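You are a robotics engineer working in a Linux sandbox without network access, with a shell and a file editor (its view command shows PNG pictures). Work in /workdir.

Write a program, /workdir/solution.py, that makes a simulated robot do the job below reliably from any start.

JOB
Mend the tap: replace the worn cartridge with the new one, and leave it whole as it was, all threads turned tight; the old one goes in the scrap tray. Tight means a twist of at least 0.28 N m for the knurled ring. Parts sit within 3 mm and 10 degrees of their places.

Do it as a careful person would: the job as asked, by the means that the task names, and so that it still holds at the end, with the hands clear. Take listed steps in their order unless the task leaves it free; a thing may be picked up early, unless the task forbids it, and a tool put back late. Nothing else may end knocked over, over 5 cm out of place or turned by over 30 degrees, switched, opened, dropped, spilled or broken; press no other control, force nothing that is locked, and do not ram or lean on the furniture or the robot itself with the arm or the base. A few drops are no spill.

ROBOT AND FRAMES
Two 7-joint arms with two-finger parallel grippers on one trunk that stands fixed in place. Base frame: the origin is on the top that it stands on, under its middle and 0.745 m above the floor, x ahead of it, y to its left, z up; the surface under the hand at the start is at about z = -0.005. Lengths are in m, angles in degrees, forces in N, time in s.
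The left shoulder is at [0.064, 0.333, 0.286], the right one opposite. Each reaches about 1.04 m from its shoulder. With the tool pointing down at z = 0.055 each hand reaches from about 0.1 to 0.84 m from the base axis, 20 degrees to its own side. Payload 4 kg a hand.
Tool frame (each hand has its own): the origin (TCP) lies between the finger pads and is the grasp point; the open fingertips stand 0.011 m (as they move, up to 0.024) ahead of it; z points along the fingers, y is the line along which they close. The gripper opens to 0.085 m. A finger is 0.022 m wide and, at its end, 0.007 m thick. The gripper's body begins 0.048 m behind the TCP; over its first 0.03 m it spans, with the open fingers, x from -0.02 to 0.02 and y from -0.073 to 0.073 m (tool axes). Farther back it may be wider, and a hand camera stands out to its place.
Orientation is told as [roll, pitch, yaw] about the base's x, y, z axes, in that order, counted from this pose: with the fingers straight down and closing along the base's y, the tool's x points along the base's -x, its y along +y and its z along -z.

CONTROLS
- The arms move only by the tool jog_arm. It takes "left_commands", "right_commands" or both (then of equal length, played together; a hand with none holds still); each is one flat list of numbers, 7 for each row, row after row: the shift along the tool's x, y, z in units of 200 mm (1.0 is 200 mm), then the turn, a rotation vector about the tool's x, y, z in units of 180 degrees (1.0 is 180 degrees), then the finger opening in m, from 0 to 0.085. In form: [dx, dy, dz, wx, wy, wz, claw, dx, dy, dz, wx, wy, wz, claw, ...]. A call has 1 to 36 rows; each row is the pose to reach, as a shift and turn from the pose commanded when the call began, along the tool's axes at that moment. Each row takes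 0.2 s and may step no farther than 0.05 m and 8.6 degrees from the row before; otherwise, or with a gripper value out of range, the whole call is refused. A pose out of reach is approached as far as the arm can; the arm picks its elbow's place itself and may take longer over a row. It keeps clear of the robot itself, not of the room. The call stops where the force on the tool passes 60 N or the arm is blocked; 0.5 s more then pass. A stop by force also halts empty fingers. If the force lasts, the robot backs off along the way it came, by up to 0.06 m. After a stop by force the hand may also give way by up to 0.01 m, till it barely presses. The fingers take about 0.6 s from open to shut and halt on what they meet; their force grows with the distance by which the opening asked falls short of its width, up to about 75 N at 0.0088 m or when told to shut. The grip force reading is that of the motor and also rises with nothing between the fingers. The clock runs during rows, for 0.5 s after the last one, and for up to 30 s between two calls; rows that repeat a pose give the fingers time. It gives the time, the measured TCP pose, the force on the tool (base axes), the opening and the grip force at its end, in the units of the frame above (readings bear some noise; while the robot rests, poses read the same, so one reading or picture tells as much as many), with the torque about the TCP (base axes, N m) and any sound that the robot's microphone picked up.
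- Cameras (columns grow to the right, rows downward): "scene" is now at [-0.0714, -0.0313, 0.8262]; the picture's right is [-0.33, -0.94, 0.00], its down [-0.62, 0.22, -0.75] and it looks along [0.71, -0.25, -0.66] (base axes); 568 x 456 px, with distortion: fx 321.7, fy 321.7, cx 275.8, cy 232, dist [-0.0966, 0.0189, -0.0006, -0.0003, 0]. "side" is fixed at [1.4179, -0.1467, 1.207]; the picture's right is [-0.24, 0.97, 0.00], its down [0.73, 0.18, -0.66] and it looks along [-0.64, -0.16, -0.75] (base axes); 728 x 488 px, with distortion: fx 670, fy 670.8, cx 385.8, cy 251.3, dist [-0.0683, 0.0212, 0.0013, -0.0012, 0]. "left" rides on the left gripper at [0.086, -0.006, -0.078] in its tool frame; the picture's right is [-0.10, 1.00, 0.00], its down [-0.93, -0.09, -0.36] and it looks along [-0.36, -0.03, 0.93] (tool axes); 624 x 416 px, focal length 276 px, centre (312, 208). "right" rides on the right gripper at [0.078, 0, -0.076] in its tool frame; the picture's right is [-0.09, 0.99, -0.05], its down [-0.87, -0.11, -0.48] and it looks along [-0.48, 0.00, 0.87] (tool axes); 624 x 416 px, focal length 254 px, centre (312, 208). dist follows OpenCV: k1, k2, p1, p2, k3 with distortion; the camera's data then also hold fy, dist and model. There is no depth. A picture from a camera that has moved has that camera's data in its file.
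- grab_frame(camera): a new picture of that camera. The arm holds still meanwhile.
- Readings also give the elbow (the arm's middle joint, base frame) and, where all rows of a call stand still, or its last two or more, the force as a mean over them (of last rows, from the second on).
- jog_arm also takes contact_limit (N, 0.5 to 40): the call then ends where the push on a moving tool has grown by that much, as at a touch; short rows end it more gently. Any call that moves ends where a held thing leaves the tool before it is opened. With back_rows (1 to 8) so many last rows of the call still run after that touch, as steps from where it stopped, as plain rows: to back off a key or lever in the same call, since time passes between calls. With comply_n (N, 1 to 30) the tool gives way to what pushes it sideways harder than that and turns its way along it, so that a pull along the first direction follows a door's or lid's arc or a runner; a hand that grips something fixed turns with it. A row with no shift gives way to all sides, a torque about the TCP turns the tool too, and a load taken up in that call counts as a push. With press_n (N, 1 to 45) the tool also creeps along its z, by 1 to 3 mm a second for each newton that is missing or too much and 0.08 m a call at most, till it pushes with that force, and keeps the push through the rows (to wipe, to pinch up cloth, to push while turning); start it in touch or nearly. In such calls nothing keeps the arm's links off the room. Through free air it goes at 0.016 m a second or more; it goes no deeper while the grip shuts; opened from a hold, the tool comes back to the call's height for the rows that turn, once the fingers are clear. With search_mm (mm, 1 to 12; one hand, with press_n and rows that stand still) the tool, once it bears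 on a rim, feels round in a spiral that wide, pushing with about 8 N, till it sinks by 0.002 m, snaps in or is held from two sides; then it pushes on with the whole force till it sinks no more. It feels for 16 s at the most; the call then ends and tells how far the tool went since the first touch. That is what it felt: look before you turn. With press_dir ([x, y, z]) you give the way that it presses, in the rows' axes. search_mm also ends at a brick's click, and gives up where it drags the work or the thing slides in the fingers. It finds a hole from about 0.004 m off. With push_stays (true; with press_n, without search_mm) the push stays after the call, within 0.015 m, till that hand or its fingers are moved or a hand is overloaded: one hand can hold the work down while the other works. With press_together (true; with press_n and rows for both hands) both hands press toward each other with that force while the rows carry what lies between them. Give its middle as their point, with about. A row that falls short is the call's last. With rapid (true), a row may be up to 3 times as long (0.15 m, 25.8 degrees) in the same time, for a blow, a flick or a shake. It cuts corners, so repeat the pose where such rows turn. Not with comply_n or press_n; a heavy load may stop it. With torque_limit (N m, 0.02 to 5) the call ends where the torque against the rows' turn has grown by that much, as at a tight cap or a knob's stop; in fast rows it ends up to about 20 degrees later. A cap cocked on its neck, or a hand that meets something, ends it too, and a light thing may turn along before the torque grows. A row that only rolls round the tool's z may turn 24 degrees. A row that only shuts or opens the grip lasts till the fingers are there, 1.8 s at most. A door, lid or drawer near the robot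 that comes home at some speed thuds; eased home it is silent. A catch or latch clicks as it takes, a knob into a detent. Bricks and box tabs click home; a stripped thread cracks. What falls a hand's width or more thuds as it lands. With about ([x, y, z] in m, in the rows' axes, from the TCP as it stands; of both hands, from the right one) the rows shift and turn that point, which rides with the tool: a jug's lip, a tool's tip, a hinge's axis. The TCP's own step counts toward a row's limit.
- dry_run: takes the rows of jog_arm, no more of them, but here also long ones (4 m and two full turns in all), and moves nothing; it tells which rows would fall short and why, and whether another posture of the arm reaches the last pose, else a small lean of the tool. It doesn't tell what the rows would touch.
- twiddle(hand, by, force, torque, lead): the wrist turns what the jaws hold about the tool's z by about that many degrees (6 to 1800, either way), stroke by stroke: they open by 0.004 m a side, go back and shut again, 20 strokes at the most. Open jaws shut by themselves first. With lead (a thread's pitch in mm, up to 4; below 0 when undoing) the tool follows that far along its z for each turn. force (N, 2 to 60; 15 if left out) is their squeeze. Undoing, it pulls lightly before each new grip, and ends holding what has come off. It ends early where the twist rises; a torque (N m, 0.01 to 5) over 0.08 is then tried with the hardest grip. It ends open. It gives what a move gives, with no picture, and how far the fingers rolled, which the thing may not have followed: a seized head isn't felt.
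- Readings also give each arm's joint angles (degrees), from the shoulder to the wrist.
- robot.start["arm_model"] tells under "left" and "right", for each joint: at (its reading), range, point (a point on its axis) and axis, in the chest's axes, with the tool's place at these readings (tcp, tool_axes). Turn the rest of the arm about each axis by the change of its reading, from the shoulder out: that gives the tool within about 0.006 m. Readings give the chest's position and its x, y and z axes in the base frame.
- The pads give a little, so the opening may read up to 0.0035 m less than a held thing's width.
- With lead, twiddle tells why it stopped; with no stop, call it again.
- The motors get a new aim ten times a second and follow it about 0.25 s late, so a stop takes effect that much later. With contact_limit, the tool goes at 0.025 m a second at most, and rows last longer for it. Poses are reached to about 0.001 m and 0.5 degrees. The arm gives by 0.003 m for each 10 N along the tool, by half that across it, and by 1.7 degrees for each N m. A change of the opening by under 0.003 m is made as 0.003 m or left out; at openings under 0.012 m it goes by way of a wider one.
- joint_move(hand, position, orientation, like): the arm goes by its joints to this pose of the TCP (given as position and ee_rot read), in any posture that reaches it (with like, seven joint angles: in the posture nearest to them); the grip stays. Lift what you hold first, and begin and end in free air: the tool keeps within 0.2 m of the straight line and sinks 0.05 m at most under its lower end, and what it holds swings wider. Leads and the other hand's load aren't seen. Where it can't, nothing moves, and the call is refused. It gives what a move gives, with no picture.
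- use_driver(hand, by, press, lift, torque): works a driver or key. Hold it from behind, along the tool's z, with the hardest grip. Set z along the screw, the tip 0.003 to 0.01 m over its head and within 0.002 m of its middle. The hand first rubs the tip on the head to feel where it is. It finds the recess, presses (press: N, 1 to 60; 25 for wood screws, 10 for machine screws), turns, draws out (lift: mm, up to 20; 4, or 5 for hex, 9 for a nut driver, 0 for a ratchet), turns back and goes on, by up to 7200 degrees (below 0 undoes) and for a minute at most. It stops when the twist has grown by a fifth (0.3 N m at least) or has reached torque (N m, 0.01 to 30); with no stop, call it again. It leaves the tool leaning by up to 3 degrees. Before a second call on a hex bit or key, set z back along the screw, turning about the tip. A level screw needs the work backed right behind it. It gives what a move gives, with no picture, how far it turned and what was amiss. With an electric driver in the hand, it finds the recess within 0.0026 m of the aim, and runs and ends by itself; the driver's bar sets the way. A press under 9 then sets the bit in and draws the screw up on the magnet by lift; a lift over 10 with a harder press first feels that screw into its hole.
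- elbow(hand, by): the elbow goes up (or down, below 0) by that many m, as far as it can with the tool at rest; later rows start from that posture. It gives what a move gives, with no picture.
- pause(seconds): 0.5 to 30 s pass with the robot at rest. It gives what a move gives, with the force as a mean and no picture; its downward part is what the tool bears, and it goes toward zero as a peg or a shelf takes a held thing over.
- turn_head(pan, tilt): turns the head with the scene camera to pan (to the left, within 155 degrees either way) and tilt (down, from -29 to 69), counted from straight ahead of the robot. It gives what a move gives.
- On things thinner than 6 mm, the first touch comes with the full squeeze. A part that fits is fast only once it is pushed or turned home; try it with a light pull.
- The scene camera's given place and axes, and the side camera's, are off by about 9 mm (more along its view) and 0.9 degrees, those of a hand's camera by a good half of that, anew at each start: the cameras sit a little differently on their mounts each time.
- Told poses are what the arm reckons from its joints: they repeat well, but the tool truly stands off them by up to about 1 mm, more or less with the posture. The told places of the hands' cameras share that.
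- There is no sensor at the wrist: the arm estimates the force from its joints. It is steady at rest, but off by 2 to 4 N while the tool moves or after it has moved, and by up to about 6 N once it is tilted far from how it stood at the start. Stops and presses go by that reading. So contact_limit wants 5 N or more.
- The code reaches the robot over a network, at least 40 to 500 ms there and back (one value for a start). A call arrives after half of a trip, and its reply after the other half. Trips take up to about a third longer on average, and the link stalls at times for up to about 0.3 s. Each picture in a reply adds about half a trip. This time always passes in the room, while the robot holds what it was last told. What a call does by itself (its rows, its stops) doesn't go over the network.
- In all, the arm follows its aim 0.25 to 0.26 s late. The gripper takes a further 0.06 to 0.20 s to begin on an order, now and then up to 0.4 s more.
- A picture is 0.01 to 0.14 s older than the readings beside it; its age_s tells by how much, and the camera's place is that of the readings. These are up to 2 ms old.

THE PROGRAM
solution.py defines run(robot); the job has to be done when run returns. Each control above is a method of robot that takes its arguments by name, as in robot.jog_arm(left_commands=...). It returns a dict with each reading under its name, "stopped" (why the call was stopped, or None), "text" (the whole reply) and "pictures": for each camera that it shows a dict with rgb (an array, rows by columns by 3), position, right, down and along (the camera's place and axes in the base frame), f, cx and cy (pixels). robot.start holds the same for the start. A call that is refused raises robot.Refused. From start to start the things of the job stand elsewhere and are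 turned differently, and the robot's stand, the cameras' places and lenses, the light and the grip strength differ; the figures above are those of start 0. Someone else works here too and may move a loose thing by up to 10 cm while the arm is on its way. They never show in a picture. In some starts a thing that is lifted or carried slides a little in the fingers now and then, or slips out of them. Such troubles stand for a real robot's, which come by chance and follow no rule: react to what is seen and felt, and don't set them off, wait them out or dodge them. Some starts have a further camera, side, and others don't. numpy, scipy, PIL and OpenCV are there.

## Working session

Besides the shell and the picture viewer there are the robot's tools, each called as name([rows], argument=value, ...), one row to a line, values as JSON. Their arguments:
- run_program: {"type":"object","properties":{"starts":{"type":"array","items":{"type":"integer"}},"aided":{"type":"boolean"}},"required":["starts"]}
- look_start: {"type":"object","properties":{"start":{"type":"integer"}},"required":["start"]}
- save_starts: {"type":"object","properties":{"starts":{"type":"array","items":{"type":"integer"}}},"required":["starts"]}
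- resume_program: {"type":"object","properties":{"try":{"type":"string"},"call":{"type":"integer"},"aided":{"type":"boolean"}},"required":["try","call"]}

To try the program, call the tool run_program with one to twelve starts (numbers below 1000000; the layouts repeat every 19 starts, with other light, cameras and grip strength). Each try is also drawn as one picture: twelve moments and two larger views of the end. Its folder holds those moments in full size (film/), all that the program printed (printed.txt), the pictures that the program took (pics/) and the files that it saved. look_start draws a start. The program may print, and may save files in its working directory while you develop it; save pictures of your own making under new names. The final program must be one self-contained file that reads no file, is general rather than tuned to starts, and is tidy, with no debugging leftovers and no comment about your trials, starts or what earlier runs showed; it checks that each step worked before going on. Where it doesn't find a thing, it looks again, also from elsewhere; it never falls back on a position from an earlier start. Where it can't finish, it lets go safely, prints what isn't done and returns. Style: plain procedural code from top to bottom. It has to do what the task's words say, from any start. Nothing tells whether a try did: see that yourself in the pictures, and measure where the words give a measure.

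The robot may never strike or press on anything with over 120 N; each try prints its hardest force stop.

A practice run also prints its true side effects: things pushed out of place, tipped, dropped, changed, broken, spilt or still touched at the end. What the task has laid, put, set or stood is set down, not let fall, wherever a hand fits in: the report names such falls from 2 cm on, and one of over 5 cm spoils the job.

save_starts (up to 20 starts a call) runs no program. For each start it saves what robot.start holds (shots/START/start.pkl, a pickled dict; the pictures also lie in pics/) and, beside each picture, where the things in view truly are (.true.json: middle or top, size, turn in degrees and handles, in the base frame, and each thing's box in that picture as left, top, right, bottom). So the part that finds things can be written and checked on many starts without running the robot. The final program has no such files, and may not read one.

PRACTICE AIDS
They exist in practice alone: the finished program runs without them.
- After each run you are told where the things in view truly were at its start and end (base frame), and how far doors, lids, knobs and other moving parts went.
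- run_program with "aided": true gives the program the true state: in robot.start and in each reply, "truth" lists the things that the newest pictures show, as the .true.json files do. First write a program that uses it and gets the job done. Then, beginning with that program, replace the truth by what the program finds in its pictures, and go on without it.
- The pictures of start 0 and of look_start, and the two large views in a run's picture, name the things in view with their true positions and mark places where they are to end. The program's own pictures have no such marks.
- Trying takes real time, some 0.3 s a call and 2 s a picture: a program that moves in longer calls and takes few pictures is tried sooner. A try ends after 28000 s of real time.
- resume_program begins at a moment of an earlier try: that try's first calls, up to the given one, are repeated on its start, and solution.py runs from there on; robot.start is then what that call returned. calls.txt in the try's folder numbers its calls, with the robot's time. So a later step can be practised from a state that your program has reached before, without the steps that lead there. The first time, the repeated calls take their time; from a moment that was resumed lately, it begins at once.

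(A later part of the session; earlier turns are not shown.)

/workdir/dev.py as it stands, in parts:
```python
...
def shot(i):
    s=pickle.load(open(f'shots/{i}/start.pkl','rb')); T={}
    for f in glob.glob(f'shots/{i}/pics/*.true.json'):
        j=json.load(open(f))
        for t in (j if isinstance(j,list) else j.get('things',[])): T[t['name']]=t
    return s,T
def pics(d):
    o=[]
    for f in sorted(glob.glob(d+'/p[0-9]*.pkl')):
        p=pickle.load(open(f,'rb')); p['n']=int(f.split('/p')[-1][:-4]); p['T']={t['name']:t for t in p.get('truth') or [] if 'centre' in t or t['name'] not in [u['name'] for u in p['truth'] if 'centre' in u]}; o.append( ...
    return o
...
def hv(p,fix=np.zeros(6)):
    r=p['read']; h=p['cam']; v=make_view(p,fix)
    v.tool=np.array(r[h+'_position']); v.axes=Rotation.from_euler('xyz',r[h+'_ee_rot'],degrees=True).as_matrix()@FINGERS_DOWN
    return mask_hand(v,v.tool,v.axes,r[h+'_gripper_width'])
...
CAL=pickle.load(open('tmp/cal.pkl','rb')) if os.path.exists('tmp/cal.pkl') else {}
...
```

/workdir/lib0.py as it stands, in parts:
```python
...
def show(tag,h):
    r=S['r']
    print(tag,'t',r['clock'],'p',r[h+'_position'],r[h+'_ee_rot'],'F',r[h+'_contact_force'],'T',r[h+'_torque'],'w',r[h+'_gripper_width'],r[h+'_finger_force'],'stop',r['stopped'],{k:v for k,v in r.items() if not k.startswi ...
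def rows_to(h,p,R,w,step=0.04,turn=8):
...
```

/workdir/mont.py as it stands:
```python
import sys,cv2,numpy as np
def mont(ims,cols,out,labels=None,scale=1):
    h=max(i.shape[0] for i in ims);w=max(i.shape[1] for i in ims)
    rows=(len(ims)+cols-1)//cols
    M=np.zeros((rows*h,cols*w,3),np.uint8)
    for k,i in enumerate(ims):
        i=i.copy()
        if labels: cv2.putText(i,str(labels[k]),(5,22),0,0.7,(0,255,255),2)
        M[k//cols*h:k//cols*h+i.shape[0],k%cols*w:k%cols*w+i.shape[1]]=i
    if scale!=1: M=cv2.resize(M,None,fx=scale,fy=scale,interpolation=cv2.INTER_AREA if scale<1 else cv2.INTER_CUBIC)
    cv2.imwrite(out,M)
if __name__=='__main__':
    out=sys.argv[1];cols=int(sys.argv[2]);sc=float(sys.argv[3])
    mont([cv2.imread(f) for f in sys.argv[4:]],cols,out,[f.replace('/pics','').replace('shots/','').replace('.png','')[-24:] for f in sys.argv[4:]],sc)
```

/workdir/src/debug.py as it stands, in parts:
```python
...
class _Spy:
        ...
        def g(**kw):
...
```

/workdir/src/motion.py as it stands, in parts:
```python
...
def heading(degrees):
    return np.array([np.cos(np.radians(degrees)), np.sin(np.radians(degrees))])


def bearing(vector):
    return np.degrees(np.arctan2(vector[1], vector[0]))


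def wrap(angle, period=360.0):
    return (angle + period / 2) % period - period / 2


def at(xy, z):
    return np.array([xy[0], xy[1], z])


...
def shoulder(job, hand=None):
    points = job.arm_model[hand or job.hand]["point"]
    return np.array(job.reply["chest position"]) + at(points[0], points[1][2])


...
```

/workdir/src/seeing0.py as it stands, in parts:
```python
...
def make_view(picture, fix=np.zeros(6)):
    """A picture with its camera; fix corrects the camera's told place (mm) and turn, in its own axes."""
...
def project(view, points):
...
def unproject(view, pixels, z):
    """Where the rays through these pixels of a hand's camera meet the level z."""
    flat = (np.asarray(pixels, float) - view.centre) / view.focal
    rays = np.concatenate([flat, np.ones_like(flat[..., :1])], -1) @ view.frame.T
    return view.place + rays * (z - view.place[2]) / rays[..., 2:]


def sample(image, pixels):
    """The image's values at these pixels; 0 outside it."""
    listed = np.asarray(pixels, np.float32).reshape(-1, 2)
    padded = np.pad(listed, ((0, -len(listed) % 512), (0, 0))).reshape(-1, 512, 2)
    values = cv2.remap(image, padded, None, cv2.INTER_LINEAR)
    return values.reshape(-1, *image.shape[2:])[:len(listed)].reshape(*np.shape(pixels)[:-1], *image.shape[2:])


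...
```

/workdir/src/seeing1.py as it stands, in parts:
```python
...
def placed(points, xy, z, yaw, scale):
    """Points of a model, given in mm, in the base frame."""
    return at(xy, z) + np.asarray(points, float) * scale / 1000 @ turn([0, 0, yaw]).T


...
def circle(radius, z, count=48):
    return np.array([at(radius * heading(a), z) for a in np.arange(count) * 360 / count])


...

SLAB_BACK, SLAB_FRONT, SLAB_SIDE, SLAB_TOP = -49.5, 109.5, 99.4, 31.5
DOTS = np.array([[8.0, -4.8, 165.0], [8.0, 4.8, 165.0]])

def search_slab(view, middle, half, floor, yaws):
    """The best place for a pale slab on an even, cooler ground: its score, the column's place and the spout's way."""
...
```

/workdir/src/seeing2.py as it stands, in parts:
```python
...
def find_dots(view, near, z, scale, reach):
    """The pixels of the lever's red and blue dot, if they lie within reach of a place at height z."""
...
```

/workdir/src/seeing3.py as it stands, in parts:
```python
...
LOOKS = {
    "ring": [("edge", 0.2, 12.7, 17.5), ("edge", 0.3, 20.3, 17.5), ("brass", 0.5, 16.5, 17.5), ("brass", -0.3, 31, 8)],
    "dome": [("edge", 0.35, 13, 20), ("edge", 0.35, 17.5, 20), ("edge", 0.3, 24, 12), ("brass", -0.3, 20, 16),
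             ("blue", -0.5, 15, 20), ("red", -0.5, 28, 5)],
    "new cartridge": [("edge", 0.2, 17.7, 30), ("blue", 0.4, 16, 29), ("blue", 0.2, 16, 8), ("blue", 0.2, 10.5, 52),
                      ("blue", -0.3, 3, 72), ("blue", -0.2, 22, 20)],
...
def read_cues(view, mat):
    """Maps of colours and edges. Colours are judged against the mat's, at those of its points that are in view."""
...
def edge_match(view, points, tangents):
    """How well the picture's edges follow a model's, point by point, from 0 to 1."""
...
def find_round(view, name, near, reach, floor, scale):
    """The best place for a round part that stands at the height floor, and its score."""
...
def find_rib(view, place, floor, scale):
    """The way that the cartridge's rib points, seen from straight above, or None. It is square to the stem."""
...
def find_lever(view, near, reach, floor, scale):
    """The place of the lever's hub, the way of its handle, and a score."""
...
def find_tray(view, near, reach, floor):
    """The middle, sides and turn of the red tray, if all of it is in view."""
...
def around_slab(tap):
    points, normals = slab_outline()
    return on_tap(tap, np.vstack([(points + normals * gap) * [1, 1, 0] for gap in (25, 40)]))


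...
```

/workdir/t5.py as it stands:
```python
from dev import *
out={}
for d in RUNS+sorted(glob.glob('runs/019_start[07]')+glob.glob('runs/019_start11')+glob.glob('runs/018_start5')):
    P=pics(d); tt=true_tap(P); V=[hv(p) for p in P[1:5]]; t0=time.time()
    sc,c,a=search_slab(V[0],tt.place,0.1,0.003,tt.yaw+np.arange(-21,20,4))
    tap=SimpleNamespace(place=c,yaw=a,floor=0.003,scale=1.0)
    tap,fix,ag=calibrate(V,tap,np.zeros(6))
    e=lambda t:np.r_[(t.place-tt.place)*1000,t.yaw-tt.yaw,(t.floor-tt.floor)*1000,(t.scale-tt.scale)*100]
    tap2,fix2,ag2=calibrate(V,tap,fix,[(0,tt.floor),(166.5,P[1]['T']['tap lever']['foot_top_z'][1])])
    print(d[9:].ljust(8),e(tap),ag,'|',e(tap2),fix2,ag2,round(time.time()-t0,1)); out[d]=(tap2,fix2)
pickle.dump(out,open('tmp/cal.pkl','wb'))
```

View /workdir/tmp/m.png

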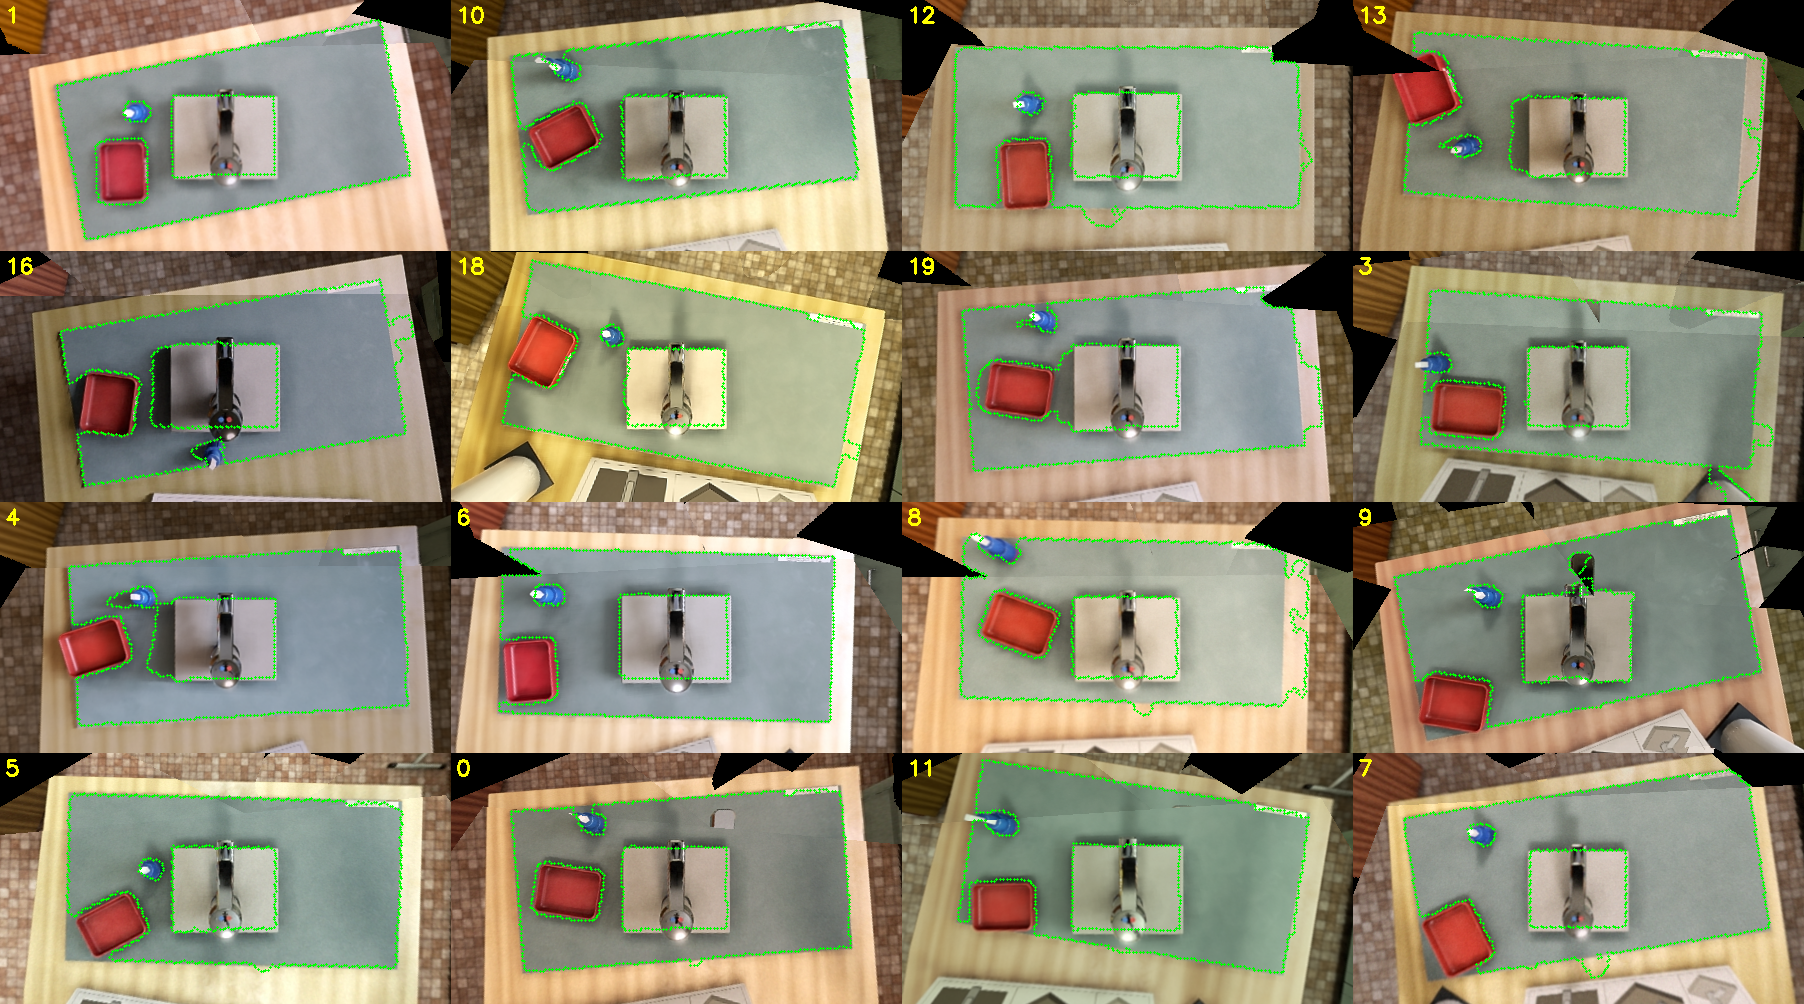

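```bash
cd /workdir && cat > t9.py <<'E'
from dev import *
M=pickle.load(open('tmp/mat.pkl','rb')); names=sys.argv[1].split(',')
R={n:[] for n in names}; N={n:[] for n in names}
for d,(tap,fix) in CAL.items():
    P=pics(d); last={}
    for p in P[5:]:
        if p['cam']=='scene': continue
        v=None; last.update(p['T'])
        for n in names:
            key=[k for k in last if n.split()[0] in k.split()]
            if not key: continue
            t=last[key[0]]; b=t['yaw']-90; q=np.array(t['centre'][:2])-{'lever':0.0325*tap.scale,'new cartridge':0.0017}.get(n,0)*heading(b)
            v=v or hv(p,fix)
            px=project(v,placed(circle(24,20,12),q,tap.floor,0,1))
            vis=t['foot_top_z'][0]<tap.floor+0.003 and sample(v.clear,px).min()>0.99 and key[0] in p['T'] and t['tilt']<5
            dist=np.linalg.norm(v.place[:2]-q); sl=np.degrees(np.arctan2(dist,v.place[2]-0.02))
            neg=t['foot_top_z'][0]>0.06 and key[0] in p['T'] and np.linalg.norm(np.array(t['centre'][:2])-tap.place)<0.04 and np.linalg.norm(v.tool[:2]-tap.place)>0.1 and p['n']%3==0
            if not (vis and sl<42 and v.place[2]<0.33) and not neg: continue
            if not hasattr(v,'cues'): read_cues(v,M[d][0])
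            near=v.tool[:2] if neg else q+[0.03,0.02]
            if n=='lever': f,y,sc=find_lever(v,near,0.13,tap.floor,tap.scale); ey=wrap(y-b)
            else:
                f,sc=find_round(v,n,near,0.13,tap.floor,tap.scale); ey=0
                if n[0]=='n' and not neg and sl<8:
                    y=find_rib(v,f,tap.floor,tap.scale); ey=99 if y is None else wrap(y-b)
            (N if neg else R)[n].append((sc,np.linalg.norm(f-q)*1000,abs(ey),sl,d[14:]+':%d'%p['n']))
for n in names:
    a=np.array([r[:4] for r in R[n]]); print(n,len(a),'score',np.percentile(a[:,0],[0,5,50]),'err',np.percentile(a[:,1],[50,90,100]),'yaw',np.sort(a[:,2])[-4:])
    print('  worst',[(round(float(r[0]),2),round(r[1]),round(r[2]),round(r[3]),r[4]) for r in R[n] if r[1]>2.5 or r[2]>3 or r[0]<0.45])
    print('  neg',len(N[n]),[(round(float(r[0]),2),r[4]) for r in sorted(N[n])[::-1][:6]])
E
(timeout 550 python3 t9.py ring,lever > tmp/a.txt 2>&1 &) ; timeout 550 python3 t9.py "dome,new cartridge"; cat tmp/a.txt
```

```text
dome 81 score [0.23 0.25 0.46] err [  2.92  45.28 107.78] yaw [0. 0. 0. 0.]
  worst [(0.34, 38, 0, 34, '1:108'), (0.35, 41, 0, 34, '10:122'), (0.42, 1, 0, 29, '13:58'), (0.23, 89, 0, 33, '13:114'), (0.24, 89, 0, 33, '13:213'), (0.48, 3, 0, 33, '16:59'), (0.27, 108, 0, 33, '16:116'), (0.72, 4, 0, 30, '16:198'), (0.59, 4, 0, 33, '16:200'), (0.39, 5, 0, 39, '16:202'), (0.26, 105, 0, 34, '16:212'), (0.5, 3, 0, 30, '16:294'), (0.45, 4, 0, 31, '18:61'), (0.27, 38, 0, 33, '18:115'), (0.4, 2, 0, 30, '19:60'), (0.29, 42, 0, 33, '19:111'), (0.52, 4, 0, 39, '19:173'), (0.58, 3, 0, 33, '19:177'), (0.53, 3, 0, 35, '19:188'), (0.43, 5, 0, 39, '3:60'), (0.32, 41, 0, 35, '3:113'), (0.62, 3, 0, 31, '3:195'), (0.39, 2, 0, 34, '3:197'), (0.42, 3, 0, 41, '3:199'), (0.34, 41, 0, 35, '3:208'),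 (0.6, 3, 0, 16, '3:280'), (0.41, 1, 0, 32, '3:284'), (0.45, 2, 0, 41, '3:287'), (0.36, 46, 0, 34, '4:98'), (0.46, 3, 0, 31, '6:59'), (0.33, 41, 0, 32, '6:115'), (0.7, 6, 0, 41, '6:184'), (0.68, 4, 0, 30, '6:195'), (0.59, 3, 0, 32, '6:197'), (0.25, 36, 0, 33, '6:209'), (0.44, 1, 0, 29, '6:283'), (0.4, 1, 0, 32, '8:57'), (0.35, 49, 0, 34, '8:106'), (0.69, 4, 0, 41, '8:176'), (0.34, 45, 0, 34, '8:221'), (0.43, 2, 0, 36, '9:59'), (0.3, 16, 0, 32, '9:119'), (0.37, 0, 0, 32, '5:56'), (0.31, 37, 0, 34, '5:119'), (0.29, 34, 0, 34, '5:211'), (0.43, 2, 0, 31, '0:59'), (0.31, 40, 0, 33, '0:109'), (0.62, 3, 0, 37, '0:192'), (0.31, 38, 0, 34, '0:224'), (0.49, 3, 0, 33, '11:57'), (0.25, 90, 0, 33, '11:116'), (0.24, 90, 0, 33, '11:210'), (0.33, 37, 0, 33, '7:102'), (0.32, 36, 0, 33, '7:189')]
  neg 20 [(0.74, '9:33'), (0.58, '11:339'), (0.57, '6:33'), (0.52, '19:33'), (0.42, '4:39'), (0.35, '3:33')]
new cartridge 133 score [0.09 0.59 0.73] err [  1.58   3.57 180.51] yaw [0.96 1.07 1.1  1.74]
  worst [(0.69, 8, 0, 32, '1:32'), (0.69, 8, 0, 32, '1:44'), (0.69, 8, 0, 32, '1:118'), (0.23, 6, 0, 35, '16:44'), (0.09, 181, 0, 35, '16:50'), (0.36, 3, 0, 35, '16:62'), (0.5, 7, 0, 30, '16:114'), (0.44, 5, 0, 35, '16:126'), (0.73, 3, 0, 18, '16:164'), (0.74, 3, 0, 26, '19:143'), (0.75, 3, 0, 26, '19:145'), (0.71, 3, 0, 36, '19:152'), (0.85, 4, 0, 9, '19:157'), (0.76, 4, 0, 14, '19:159'), (0.77, 4, 0, 14, '19:171'), (0.72, 3, 0, 21, '19:179'), (0.69, 3, 0, 38, '4:96'), (0.67, 3, 0, 32, '4:128'), (0.72, 4, 0, 30, '6:151'), (0.72, 3, 0, 30, '6:153'), (0.72, 4, 0, 40, '6:160'), (0.75, 3, 0, 40, '9:117'), (0.69, 3, 0, 26, '0:147'), (0.7, 3, 0, 37, '0:154'), (0.83, 4, 0, 10, '0:157'), (0.75, 4, 0, 14, '0:159'), (0.76, 3, 0, 14, '0:173'), (0.57, 12, 0, 39, '11:159'), (0.76, 3, 0, 22, '7:149'), (0.65, 3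, 0, 23, '7:152')]
  neg 37 [(0.16, '16:294'), (0.15, '12:201'), (0.14, '11:339'), (0.14, '6:195'), (0.14, '13:198'), (0.14, '7:177')]
ring 52 score [0.5  0.56 0.93] err [2.01 3.35 6.77] yaw [0. 0. 0. 0.]
  worst [(0.55, 6, 0, 30, '10:129'), (0.84, 4, 0, 31, '16:123'), (0.93, 3, 0, 29, '16:202'), (0.61, 3, 0, 30, '19:118'), (0.95, 3, 0, 27, '19:173'), (0.96, 3, 0, 27, '19:175'), (0.92, 4, 0, 37, '19:184'), (0.6, 3, 0, 31, '3:120'), (0.93, 3, 0, 28, '6:199'), (0.56, 7, 0, 31, '8:113'), (0.67, 3, 0, 39, '0:188'), (0.95, 3, 0, 23, '0:192'), (0.5, 5, 0, 29, '7:109')]
  neg 8 [(0.36, '9:33'), (0.31, '6:33'), (0.3, '19:33'), (0.3, '6:279'), (0.29, '11:339'), (0.22, '10:54')]
lever 260 score [0.01 0.38 0.64] err [  1.37   3.22 171.85] yaw [  5.89   6.7   81.24 137.7 ]
  worst [(0.57, 2, 4, 42, '1:47'), (0.58, 1, 4, 41, '1:131'), (0.41, 2, 5, 39, '10:61'), (0.62, 2, 3, 41, '10:148'), (0.61, 2, 4, 40, '12:45'), (0.41, 1, 1, 35, '12:57'), (0.65, 2, 4, 39, '12:136'), (0.41, 1, 6, 38, '13:58'), (0.73, 3, 2, 33, '13:61'), (0.08, 98, 138, 42, '13:196'), (0.58, 2, 3, 31, '13:198'), (0.35, 0, 2, 24, '13:283'), (0.54, 2, 3, 39, '13:300'), (0.84, 3, 3, 33, '16:44'), (0.64, 4, 5, 40, '16:47'), (0.82, 3, 3, 34, '16:50'), (0.47, 0, 5, 41, '16:59'), (0.83, 3, 3, 33, '16:62'), (0.82, 4, 4, 33, '16:126'), (0.67, 4, 5, 39, '16:140'), (0.85, 3, 3, 32, '16:148'), (0.86, 3, 3, 31, '16:185'), (0.84, 3, 3, 33, '16:189'), (0.82, 3, 3, 33, '16:196'), (0.82, 4, 3, 34, '16:288'), (0.72, 4, 3, 34, '16:308'), (0.8, 4, 3, 31, '16:320'), (0.39, 0, 0, 41, '18:61'), (0.78, 1, 4, 38, '18:113'), (0.43, 1, 0, 41, '18:137'), (0.56, 2, 5, 40, '19:48'), (0.41, 2, 3, 39, '19:60'), (0.56, 2, 4, 40, '19:133'), (0.26, 1, 0, 33, '19:173'), (0.32, 2, 1, 33, '19:175'), (0.01, 172, 81, 42, '19:188'), (0.42, 1, 4, 41, '3:48'),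 (0.52, 2, 4, 41, '3:135'), (0.75, 2, 4, 34, '4:42'), (0.69, 3, 5, 42, '4:45'), (0.76, 3, 3, 35, '4:48'), (0.42, 1, 4, 41, '4:57'), (0.75, 2, 3, 34, '4:60'), (0.73, 2, 3, 34, '4:108'), (0.64, 3, 5, 41, '4:120'), (0.74, 2, 3, 34, '4:128'), (0.71, 3, 4, 33, '6:43'), (0.46, 4, 7, 39, '6:47'), (0.69, 3, 4, 33, '6:50'), (0.44, 1, 3, 39, '6:59'), (0.69, 3, 4, 33, '6:62'), (0.69, 3, 4, 33, '6:125'), (0.45, 4, 2, 39, '6:141'), (0.7, 3, 4, 32, '6:149'), (0.74, 3, 4, 31, '6:184'), (0.7, 3, 4, 32, '6:186'), (0.71, 3, 4, 33, '6:193'), (0.69, 3, 4, 32, '6:277'), (0.4, 1, 0, 25, '6:281'), (0.49, 3, 5, 37, '6:296'), (0.7, 4, 4, 33, '6:305'), (0.67, 1, 4, 29, '6:311'), (0.58, 1, 3, 34, '8:42'), (0.26, 2, 4, 42, '8:45'), (0.55, 2, 3, 35, '8:48'), (0.37, 1, 0, 40, '8:57'), (0.57, 3, 3, 34, '8:116'), (0.29, 2, 5, 41, '8:130'), (0.57, 2, 3, 34, '8:138'), (0.58, 2, 3, 34, '8:197'), (0.56, 2, 3, 34, '8:204'), (0.25, 1, 3, 25, '8:297'), (0.56, 2, 4, 39, '8:314'), (0.57, 3, 3, 34, '8:323'), (0.67, 1, 4, 29, '8:329'), (0.47, 1, 4, 33, '9:43'), (0.3, 1, 5, 40, '9:47'), (0.45, 1, 4, 33, '9:50'), (0.41, 1, 4, 33, '9:62'), (0.47, 1, 3, 33, '9:129'), (0.33, 1, 5, 40, '9:144'), (0.48, 1, 4, 32, '9:152'), (0.49, 1, 3, 31, '9:188'), (0.47, 1, 3, 33, '9:190'), (0.47, 1, 4, 33, '9:206'), (0.65, 2, 4, 34, '5:41'), (0.46, 2, 4, 42, '5:44'), (0.65, 1, 4, 34, '5:47'), (0.67, 2, 4, 34, '5:59'), (0.6, 2, 4, 34, '5:129'), (0.56, 2, 5, 41, '5:142'), (0.65, 2, 3, 34, '5:150'), (0.69, 1, 4, 32, '5:182'), (0.61, 2, 4, 34, '5:186'), (0.61, 1, 4, 34, '5:197'), (0.59, 2, 4, 34, '5:300'), (0.56, 2, 5, 39, '5:326'), (0.61, 2, 4, 34, '5:336'), (0.55, 2, 5, 32, '5:339'), (0.51, 2, 4, 34, '0:42'), (0.46, 2, 4, 42, '0:47'), (0.5, 2, 3, 35, '0:50'), (0.38, 0, 2, 40, '0:59'), (0.5, 2, 4, 34, '0:62'), (0.53, 2, 3, 34, '0:119'),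 (0.51, 2, 4, 41, '0:137'), (0.5, 2, 4, 34, '0:145'), (0.73, 1, 4, 35, '11:42'), (0.37, 1, 4, 42, '11:45'), (0.72, 1, 4, 35, '11:48'), (0.43, 0, 5, 41, '11:57'), (0.72, 1, 4, 35, '11:60'), (0.71, 1, 4, 34, '11:126'), (0.35, 1, 5, 41, '11:142'), (0.75, 1, 4, 34, '11:150'), (0.79, 1, 4, 33, '11:183'), (0.74, 1, 4, 34, '11:187'), (0.72, 1, 4, 35, '11:194'), (0.69, 1, 4, 35, '11:286'), (0.43, 1, 5, 39, '11:320'), (0.68, 1, 5, 35, '11:328'), (0.45, 1, 3, 32, '11:331'), (0.47, 1, 3, 40, '7:56')]
  neg 0 []
```

```bash
cd /workdir && cat > t10.py <<'E'
from dev import *
M=pickle.load(open('tmp/mat.pkl','rb')); names=['ring','dome','new cartridge','lever']
rs=np.arange(2,28,0.25); zs=np.arange(0,76,1.0); A={n:[] for n in names}; H=[]; B=[]; DZ=[]
c=circle(1,0,36); pts=c[None,None]*rs[None,:,None,None]+np.array([0,0,1.])*zs[:,None,None,None]
for d,(tap,fix) in CAL.items():
    for p in pics(d)[5:]:
        if p['cam']=='scene' or p['read'][p['cam']+'_finger_force']>20: continue
        v=None
        for n in names:
            key=[k for k in p['T'] if n.split()[0] in k.split()]
            if not key: continue
            t=p['T'][key[0]]; b=t['yaw']-90; q=np.array(t['centre'][:2])-{'lever':0.0325*tap.scale,'new cartridge':0.0017}.get(n,0)*heading(b)
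            v=v or hv(p,fix); px=project(v,placed(circle(24,20,12),q,tap.floor,0,1))
            sl=np.degrees(np.arctan2(np.linalg.norm(v.place[:2]-q),v.place[2]-0.02))
            if not (t['foot_top_z'][0]<tap.floor+0.003 and sample(v.clear,px).min()>0.99 and t['tilt']<5 and sl<42 and v.place[2]<0.25): continue
            if not hasattr(v,'cues'): read_cues(v,M[d][0])
            A[n].append(edge_match(v,placed(pts,q,tap.floor,0,tap.scale),np.cross(c,[0,0,0.0002])).mean(-1))
            if n=='lever':
                us=np.arange(24,84,2.); g=np.array([[[(u,w,z) for w in(-10,10)] for u in us] for z in zs]); H.append(edge_match(v,placed(g,q,tap.floor,b,tap.scale),at(heading(b),0)/1000).mean(-1))
                dd=find_dots(v,q,tap.floor+0.027,tap.scale,0.02)
                if dd is not None: DZ.append([unproject(v,dd,tap.floor+z*tap.scale/1000)[:,:2].mean(0)-q-0.008*tap.scale*heading(b) for z in range(22,31)])
print('dots z22..30',np.sqrt((np.array(DZ)**2).sum(-1).mean(0))*1000)
ims=[cv2.applyColorMap(np.uint8(cv2.resize(np.mean(a,0)[::-1],(416,456),interpolation=cv2.INTER_CUBIC).clip(0,1)*255),cv2.COLORMAP_JET) for a in list(A.values())+[H]]
for im in ims: im[453::-60,:]//=2; im[:,50::80]//=2
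mont(ims,5,'tmp/m.png',names+['handle'],0.8)
for n in names:
    a=np.mean(A[n],0); k=np.argwhere((a==ndimage.maximum_filter(a,(7,9)))&(a>0.3)); print(n,len(A[n]),[(float(rs[j]),float(zs[i]),round(float(a[i,j]),2)) for i,j in k])
print(zs[np.mean(H,0).argmax(0)])
E
timeout 550 python3 t10.py
```

```text
dots z22..30 [3.37 2.76 2.17 1.63 1.19 1.01 1.21 1.65 2.2 ]
ring 40 [(16.25, 0.0, 0.38), (13.25, 4.0, 0.41), (20.0, 9.0, 0.53), (17.0, 12.0, 0.45), (12.5, 21.0, 0.89), (20.25, 21.0, 0.78), (15.5, 29.0, 0.45)]
dome 41 [(24.25, 3.0, 0.41), (22.0, 6.0, 0.36), (24.5, 17.0, 0.51), (13.0, 23.0, 0.78), (18.25, 24.0, 0.56)]
new cartridge 50 [(14.5, 0.0, 0.34), (18.5, 17.0, 0.44), (12.0, 34.0, 0.33), (17.25, 34.0, 0.52), (7.0, 43.0, 0.31), (11.75, 55.0, 0.44), (5.75, 57.0, 0.44), (14.75, 60.0, 0.31), (5.5, 66.0, 0.37), (5.0, 75.0, 0.49)]
lever 57 [(19.75, 25.0, 0.48), (15.25, 31.0, 0.32)]
[23. 23. 23. 24. 24. 24. 24. 25. 25. 25. 25. 25. 25. 25. 26. 26. 26. 26. 26. 26. 26. 27. 27. 28. 28. 28. 28. 29. 29. 27.]
```

View /workdir/tmp/m.png

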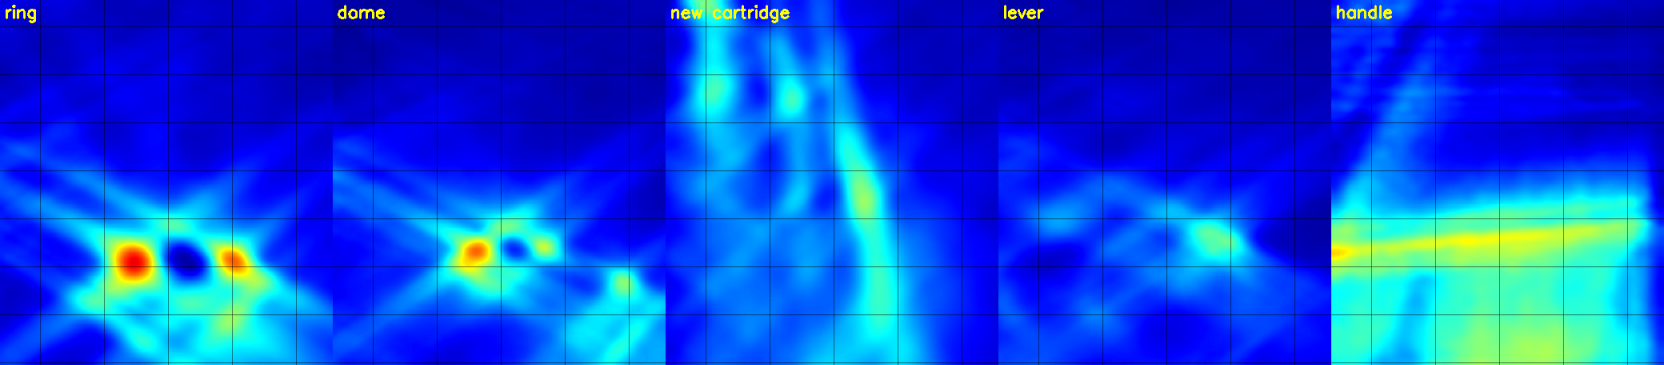

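```bash
cd /workdir && sed -i 's/99.4, 31.5/99.4, 28.3/; s/4.8, 165.0/4.8, 161.8/g' src/seeing1.py && python3 - <<'E'
s=open('/workdir/src/seeing3.py').read()
s=s.replace('("edge", 0.2, 12.7, 17.5), ("edge", 0.3, 20.3, 17.5)','("edge", 0.25, 12.5, 17.7), ("edge", 0.25, 20.3, 17.7)')
s=s.replace('("edge", 0.35, 13, 20), ("edge", 0.35, 17.5, 20), ("edge", 0.3, 24, 12)','("edge", 0.4, 13, 20), ("edge", 0.3, 18.2, 20), ("edge", 0.3, 24.4, 14)')
s=s.replace('("edge", 0.2, 17.7, 30)','("edge", 0.2, 17.4, 30)')
open('/workdir/src/seeing3.py','w').write(s)
s=open('/workdir/t5.py').read()
s=s.replace("[(0,tt.floor),(166.5,P[1]['T']['tap lever']['foot_top_z'][1])]","[(161.5,P[1]['T']['tap lever']['foot_top_z'][1]-0.005)]").replace("print(d[9:].ljust(8),e(tap),ag,'|',e(tap2),fix2,ag2,round(time.time()-t0,1))","print(d[14:],e(tap2)[3:],end=' ')")
open('/workdir/t5.py','w').write(s)
s=open('/workdir/t9.py').read()
s=s.replace("if p['cam']=='scene': continue","if p['cam']=='scene' or p['read'][p['cam']+'_finger_force']>20: continue").replace("or r[0]<0.45])","or r[0]<0.45][:8])").replace("sl<42","sl<38").replace(" and p['n']%3==0","")
open('/workdir/t9.py','w').write(s)
E
python3 t5.py; echo; (timeout 550 python3 t9.py ring,lever > tmp/a.txt 2>&1 &) ; timeout 550 python3 t9.py "dome,new cartridge"; cat tmp/a.txt
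```

```text
1 [-0.46  0.37] 10 [ 0.18 -0.07] 12 [-1.29  0.61] 13 [-0.65  0.01] 16 [ 0.28 -0.15] 18 [-0.65  0.18] 19 [-0.82  0.46] 3 [-0.68  0.49] 4 [-1.15  0.41] 6 [-0.79  0.34] 8 [-1.27  0.43] 9 [0.17 0.05] 5 [-0.99  0.3 ] 0 [ 0.27 -0.19] 11 [-0.03  0.37] 7 [-0.73  0.28] 
dome 47 score [0.46 0.52 0.64] err [0.75 1.53 2.61] yaw [0. 0. 0. 0.]
  worst [(0.71, 3, 0, 30, '6:195')]
  neg 42 [(0.42, '1:41'), (0.41, '4:39'), (0.39, '5:38'), (0.38, '5:341'), (0.36, '19:40'), (0.36, '16:41')]
new cartridge 86 score [0.22 0.59 0.74] err [0.79 2.34 9.91] yaw [0.96 1.07 1.09 1.73]
  worst [(0.69, 10, 0, 33, '1:44'), (0.68, 10, 0, 33, '1:118'), (0.22, 3, 0, 35, '16:44'), (0.35, 2, 0, 35, '16:62'), (0.43, 2, 0, 35, '16:126'), (0.85, 3, 0, 10, '19:157'), (0.67, 3, 0, 32, '4:42'), (0.67, 3, 0, 32, '4:108')]
  neg 86 [(0.16, '3:204'), (0.16, '16:294'), (0.15, '8:206'), (0.15, '16:202'), (0.15, '6:281'), (0.15, '6:199')]
ring 47 score [0.49 0.58 0.93] err [0.9  1.58 2.02] yaw [0. 0. 0. 0.]
  worst []
  neg 8 [(0.35, '8:295'), (0.33, '16:290'), (0.32, '6:279'), (0.32, '13:281'), (0.24, '16:322'), (0.22, '13:313')]
lever 132 score [0.26 0.46 0.67] err [1.14 2.42 4.21] yaw [2.12 2.13 2.16 2.18]
  worst [(0.43, 1, 1, 33, '12:38'), (0.37, 0, 0, 24, '13:283'), (0.88, 3, 1, 34, '16:44'), (0.89, 3, 1, 34, '16:62'), (0.86, 3, 1, 34, '16:126'), (0.87, 3, 1, 33, '16:196'), (0.84, 4, 1, 35, '16:288'), (0.85, 4, 1, 31, '16:320')]
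  neg 0 []
```

```bash
cd /workdir && cat > t11.py <<'E'
from dev import *
for i in range(19):
    s,T=shot(i); c=np.array(T['chrome dome']['centre'][:2]); a=T['chrome dome']['yaw']-90
    job=SimpleNamespace(arm_model=s['arm_model'],reply=s); o=[]
    tr=T['scrap tray']; tr=np.array(tr.get('top',tr.get('centre'))[:2]); q=np.array(T['new cartridge']['centre'][:2])
    for h in('left','right'):
        sh=shoulder(job,h)[:2]; p=np.array(s[h+'_position'])
        o.append('%s tap %.2f dir %4.0f cart %.2f tray %.2f'%(h[0],np.linalg.norm(sh-c),wrap(bearing(sh-c)-a),np.linalg.norm(sh-q),np.linalg.norm(sh-tr)))
    v=make_view(s['pictures']['scene']); sc,c2,a2=search_slab(v,c,0.05,0.003,a+np.arange(-13,12,10)); tap=SimpleNamespace(place=c2,yaw=a2,floor=0.003,scale=1.0); read_cues(v,around_slab(tap))
    f=find_tray(v,c2,0.35,0.003); g=find_round(v,'new cartridge',c2,0.36,0.003,1)
    print(i,' | '.join(o),'| tray',None if f is None else round(np.linalg.norm(f[0]-tr),2),'cart %.2f %.2f'%(g[1],np.linalg.norm(g[0]-q)), [round(s[h+'_position'][2],2) for h in('left','right')])
m=s['arm_model']
for h in m: print(h,np.array(m[h]['at']),np.array(m[h]['range']).tolist(),np.array(m[h]['axis']).round(2).tolist(),np.array(m[h]['point']).round(3).tolist(),m[h]['tcp'],np.round(m[h]['tool_axes'],2).tolist())
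E
python3 t11.py
```

```text
0 l tap 0.91 dir  171 cart 1.05 tray 0.93 | r tap 0.55 dir -143 cart 0.77 tray 0.71 | tray 0.03 cart 0.58 0.03 [0.45, 0.45]
1 l tap 0.85 dir  175 cart 0.93 tray 0.82 | r tap 0.54 dir -134 cart 0.72 tray 0.68 | tray 0.01 cart 0.61 0.01 [0.41, 0.43]
2 l tap 0.51 dir  126 cart 0.53 tray 0.31 | r tap 0.48 dir -150 cart 0.75 tray 0.63 | tray 0.02 cart 0.56 0.03 [0.43, 0.38]
3 l tap 0.72 dir  168 cart 0.79 tray 0.69 | r tap 0.35 dir -126 cart 0.62 tray 0.53 | tray 0.01 cart 0.60 0.02 [0.45, 0.43]
4 l tap 0.81 dir  173 cart 0.91 tray 0.83 | r tap 0.50 dir -132 cart 0.69 tray 0.71 | tray 0.03 cart 0.57 0.04 [0.38, 0.41]
5 l tap 0.63 dir  147 cart 0.63 tray 0.51 | r tap 0.50 dir -142 cart 0.64 tray 0.63 | tray 0.01 cart 0.56 0.02 [0.41, 0.41]
6 l tap 0.77 dir  162 cart 0.85 tray 0.70 | r tap 0.35 dir -139 cart 0.61 tray 0.56 | tray 0.01 cart 0.62 0.01 [0.46, 0.41]
7 l tap 0.36 dir  133 cart 0.38 tray 0.18 | r tap 0.67 dir -154 cart 0.88 tray 0.75 | tray 0.03 cart 0.59 0.03 [0.35, 0.39]
8 l tap 0.56 dir  143 cart 0.66 tray 0.52 | r tap 0.46 dir -137 cart 0.76 tray 0.65 | tray 0.01 cart 0.58 0.03 [0.38, 0.4]
9 l tap 0.68 dir  171 cart 0.79 tray 0.60 | r tap 0.37 dir -119 cart 0.57 tray 0.57 | tray 0.01 cart 0.67 0.02 [0.44, 0.42]
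10 l tap 0.61 dir  156 cart 0.71 tray 0.59 | r tap 0.50 dir -132 cart 0.75 tray 0.68 | tray 0.02 cart 0.51 0.03 [0.35, 0.38]
11 l tap 0.80 dir  156 cart 0.89 tray 0.73 | r tap 0.30 dir -152 cart 0.57 tray 0.46 | tray 0.01 cart 0.63 0.01 [0.33, 0.4]
12 l tap 0.57 dir  144 cart 0.57 tray 0.44 | r tap 0.60 dir -147 cart 0.79 tray 0.70 | tray 0.02 cart 0.64 0.03 [0.35, 0.36]
13 l tap 0.70 dir  157 cart 0.66 tray 0.77 | r tap 0.40 dir -136 cart 0.57 tray 0.70 | tray 0.03 cart 0.56 0.01 [0.41, 0.33]
14 l tap 0.62 dir  155 cart 0.60 tray 0.50 | r tap 0.49 dir -133 cart 0.70 tray 0.63 | tray 0.01 cart 0.56 0.02 [0.34, 0.39]
15 l tap 0.70 dir  151 cart 0.72 tray 0.62 | r tap 0.41 dir -141 cart 0.68 tray 0.62 | tray 0.0 cart 0.62 0.01 [0.44, 0.42]
16 l tap 0.38 dir  141 cart 0.30 tray 0.30 | r tap 0.69 dir -150 cart 0.63 tray 0.83 | tray 0.01 cart 0.44 0.02 [0.42, 0.38]
17 l tap 0.65 dir  161 cart 0.70 tray 0.59 | r tap 0.54 dir -132 cart 0.75 tray 0.72 | tray 0.03 cart 0.51 0.04 [0.41, 0.42]
18 l tap 0.35 dir  116 cart 0.34 tray 0.26 | r tap 0.72 dir -177 cart 0.86 tray 0.86 | tray None cart 0.60 0.03 [0.38, 0.32]
left [   5.11    4.33   30.02   89.43   -2.2    86.83 -154.97] [[-175.0, 175.0], [-126.0, 126.0], [-175.0, 175.0], [2.0, 145.0], [-175.0, 175.0], [-117.0, 117.0], [-175.0, 175.0]] [[0.0, 0.0, -1.0], [0.09, 1.0, 0.0], [0.08, -0.01, 1.0], [-0.42, 0.91, 0.04], [0.91, 0.42, -0.06], [-0.42, 0.91, -0.0], [0.0, -0.0, -1.0]] [[0.06, 0.33, -0.128], [0.06, 0.335, 0.0], [0.077, 0.34, 0.21], [0.095, 0.333, 0.419], [0.287, 0.415, 0.408], [0.383, 0.46, 0.402], [0.383, 0.459, 0.234]] [0.3828, 0.4592, 0.0922] [[-1.0, 0.0, -0.0], [0.0, 1.0, -0.0], [0.0, -0.0, -1.0]]
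right [ 49.27  24.34  -0.29  73.52   0.12  81.98 130.31] [[-175.0, 175.0], [-126.0, 126.0], [-175.0, 175.0], [2.0, 145.0], [-175.0, 175.0], [-117.0, 117.0], [-175.0, 175.0]] [[0.0, 0.0, 1.0], [-0.76, 0.65, 0.0], [-0.27, -0.31, -0.91], [-0.76, 0.65, 0.0], [-0.64, -0.75, 0.14], [-0.76, 0.65, 0.0], [-0.0, -0.0, 1.0]] [[0.06, -0.33, -0.128], [0.064, -0.334, 0.0], [0.126, -0.272, 0.192], [0.177, -0.202, 0.383], [0.306, -0.041, 0.355], [0.374, 0.039, 0.34], [0.374, 0.04, 0.173]] [0.3746, 0.0399, 0.031] [[-1.0, 0.0, -0.0], [0.0, 1.0, 0.0], [0.0, 0.0, -1.0]]
```

```bash
cd /workdir && for d in 018_start5 019_start11 021_start6 021_start8 021_start13 021_start16 021_start3; do echo "== $d"; grep -v "^STAGE \(lever\|dome\|ring\|worn\|new\) [0-9]* [0-9.]* $" runs/$d/printed.txt | grep -E "tight|stop at|seat|touch|STAGE|turned|ring start|search at" | sed -E 's/([0-9]\.[0-9]{4})[0-9]+/\1/g' | tr '\n' ';' | cut -c1-900; echo; done; tail -4 runs/023_start10/printed.txt | cut -c1-300
```

```text
== 018_start5
STAGE dome 38 52.5 pop;STAGE ring 56 73.3 pop;turned 1232;search at 0.0202;nce the first touch: [0.0001, 0.0004, -0.0161];cart seat 0.0007;STAGE ring on 197 279.4 ;ring start 0.0052;stop at 1135.4256 0.0007;tight [0.47, 0.36, 0.43, 0.29] [0.7, 0.6, 0.6, 0.5] 106.0 78.0;tight [0.53, 0.53, 0.34, 0.37] [0.4, 0.3, 0.3, 0.3] 106.0 78.0;tight [0.18, 0.12, 0.18, 0.16] [0.1, 0.1, 0.0, 0.0] 106.0 78.0;tight [0.35, 0.39, 0.25, 0.15] [0.4, 0.3, 0.3, 0.2] 106.0 78.0;tight [0.9, 0.93, 0.86, 0.74] [1.2, 1.1, 1.0, 0.9] 104.0 78.0;STAGE dome on 310 445.4 ;dome touch 0.0006;dome seat -0.0009;STAGE lever on 336 482.3 snap;lever touch 0.0020;lever seat -6.2538e-05;STAGE end 363 517.3 ;

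== 019_start11
STAGE dome 39 61.1 pop;STAGE ring 57 87.2 pop;turned 1056;cart seat -0.0005;STAGE ring on 194 317.6 ;ring start 0.0056;stop at 1218.1606 -0.0003;tight [0.14, 0.18] [0.6, 0.5] 73.0 46.0;tight [-0.01, 0.06] [-0.0, -0.0] 73.0 46.0;tight [0.5, 0.35] [1.3, 1.1] 73.0 46.0;tight [0.76, 0.49] [1.4, 1.3] 71.0 46.0;STAGE dome on 300 499.8 ;dome touch 0.0009;dome seat -0.0006;STAGE lever on 328 544.8 snap;lever touch 0.0011;lever seat -0.0032;STAGE end 355 584.9 snap;

== 021_start6
STAGE dome 40 64.7 pop;STAGE ring 59 90.6 pop;turned 1056;cart seat 0.0003;STAGE ring on 193 301.7 ;ring start 0.0048;stop at 1032.8904 -0.0024;tight [0.15, 0.19] [0.5, 0.4] 151.0 46.0;tight [0.11, -0.05] [0.8, 0.6] 148.0 45.0;tight [0.44, 0.36] [1.2, 1.0] 145.0 45.0;tight [0.59, 0.47] [1.7, 1.4] 142.0 45.0;STAGE dome on 277 442.3 ;dome touch 0.0013;dome seat 4.5176e-05;STAGE lever on 305 485.2 snap;lever touch 0.0013;lever seat 0.0004;STAGE end 332 524.0 snap;

== 021_start8
STAGE dome 39 56.8 pop;STAGE ring 57 78.2 pop;turned 880;cart seat -0.0001;STAGE ring on 204 286.3 ;ring start 0.0045;stop at 1031.7408 -0.0016;tight [0.04, -0.13] [0.5, 0.4] 5.0 80.0;tight [0.2, 0.02] [0.8, 0.7] 1.0 80.0;tight [0.44, 0.37] [1.3, 1.1] -2.0 80.0;tight [0.66, 0.54] [1.8, 1.6] -5.0 80.0;STAGE dome on 293 419.4 ;dome touch 0.0017;dome seat 0.0004;STAGE lever on 323 460.6 snap;lever touch -0.0001;lever seat -0.0001;STAGE end 350 495.2 snap;

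== 021_start13
STAGE dome 38 65.9 pop;STAGE ring 58 95.4 pop;turned 1056;search at 0.0243;the right tool went since the first touch: [-0.0009, -0.0018, 0.0001];cart seat 0.0012;STAGE ring on 196 344.7 ;ring start 0.0039;stop at 978.3083 -0.0014;tight [0.09, 0.03] [0.1, 0.1] 154.0 57.0;tight [0.32, 0.23] [0.9, 0.8] 153.0 57.0;tight [0.61, 0.47] [1.2, 1.0] 150.0 57.0;STAGE dome on 279 493.2 ;dome touch 0.0018;dome seat 0.0005;STAGE lever on 311 544.5 snap;search at 0.0108;lever touch 5.9302e-06;lever seat 5.9302e-06;STAGE end 342 594.2 snap;

== 021_start16
STAGE dome 41 75.8 pop;STAGE ring 59 103.6 pop;turned 1056;cart seat 3.0514e-06;STAGE ring on 196 346.8 ;ring start 0.0044;stop at 981.4007 -0.0004;tight [0.35, 0.45] [0.1, 0.2] 113.0 117.0;tight [-0.19, 0.15] [0.2, 0.2] 109.0 115.0;tight [-0.34, -0.1] [0.3, 0.3] 106.0 113.0;tight [0.1, -0.23] [0.5, 0.5] 103.0 111.0;tight [0.39, 0.17] [0.8, 0.8] 102.0 108.0;tight [0.83, -0.09] [1.1, 0.5] 101.0 103.0;tight [0.87, 1.1] [1.6, 1.3] 100.0 100.0;STAGE dome on 288 512.3 ;search at 0.0119;dome touch 0.0001;dome seat 0.0001;STAGE lever on 320 567.1 snap;lever touch 0.0011;lever seat -4.3619e-05;STAGE end 347 611.5 snap;

== 021_start3
STAGE dome 40 55.2 pop;STAGE ring 60 79.4 pop;turned 1056;cart seat -0.0002;STAGE ring on 193 262.5 ;ring start 0.0042;stop at 984.0478 -0.0008;tight [0.13, 0.11] [0.6, 0.5] 68.0 41.0;tight [0.03, 0.0] [0.1, 0.1] 68.0 41.0;tight [0.34, 0.33] [0.9, 0.8] 67.0 41.0;tight [0.66, 0.73] [1.3, 1.2] 65.0 41.0;STAGE dome on 278 387.7 ;

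8 [507.9 -99.1 137. ] F [ 4.7  2.2 -1.7] T [-0.66, -0.56, -0.02] w 0.0228 [0.497, -0.096, 0.118] 3 [0.526, -0.106, 0.056] 0 
9 [480.6 -90.4 137.1] F [3.4 1.5 2.6] T [0.06, 1.16, -0.15] w 0.0228 [0.494, -0.096, 0.119] 3 [0.526, -0.107, 0.056] 0 
10 [ 507.5 -100.4  136.9] F [ 4.9  2.4 -0.8] T [-0.61, -0.37, -0.15] w 0.0228 [0.496, -0.097, 0.119] 3 [0.525, -0.107, 0.056] 0 
11 [479.9 -91.1 136.9] F [2.8 1.5 1.8] T [0.31, 0.97, -0.18] w 0.0228 [0.494, -0.097, 0.119] 3 [0.525, -0.107, 0.056] 0 
```

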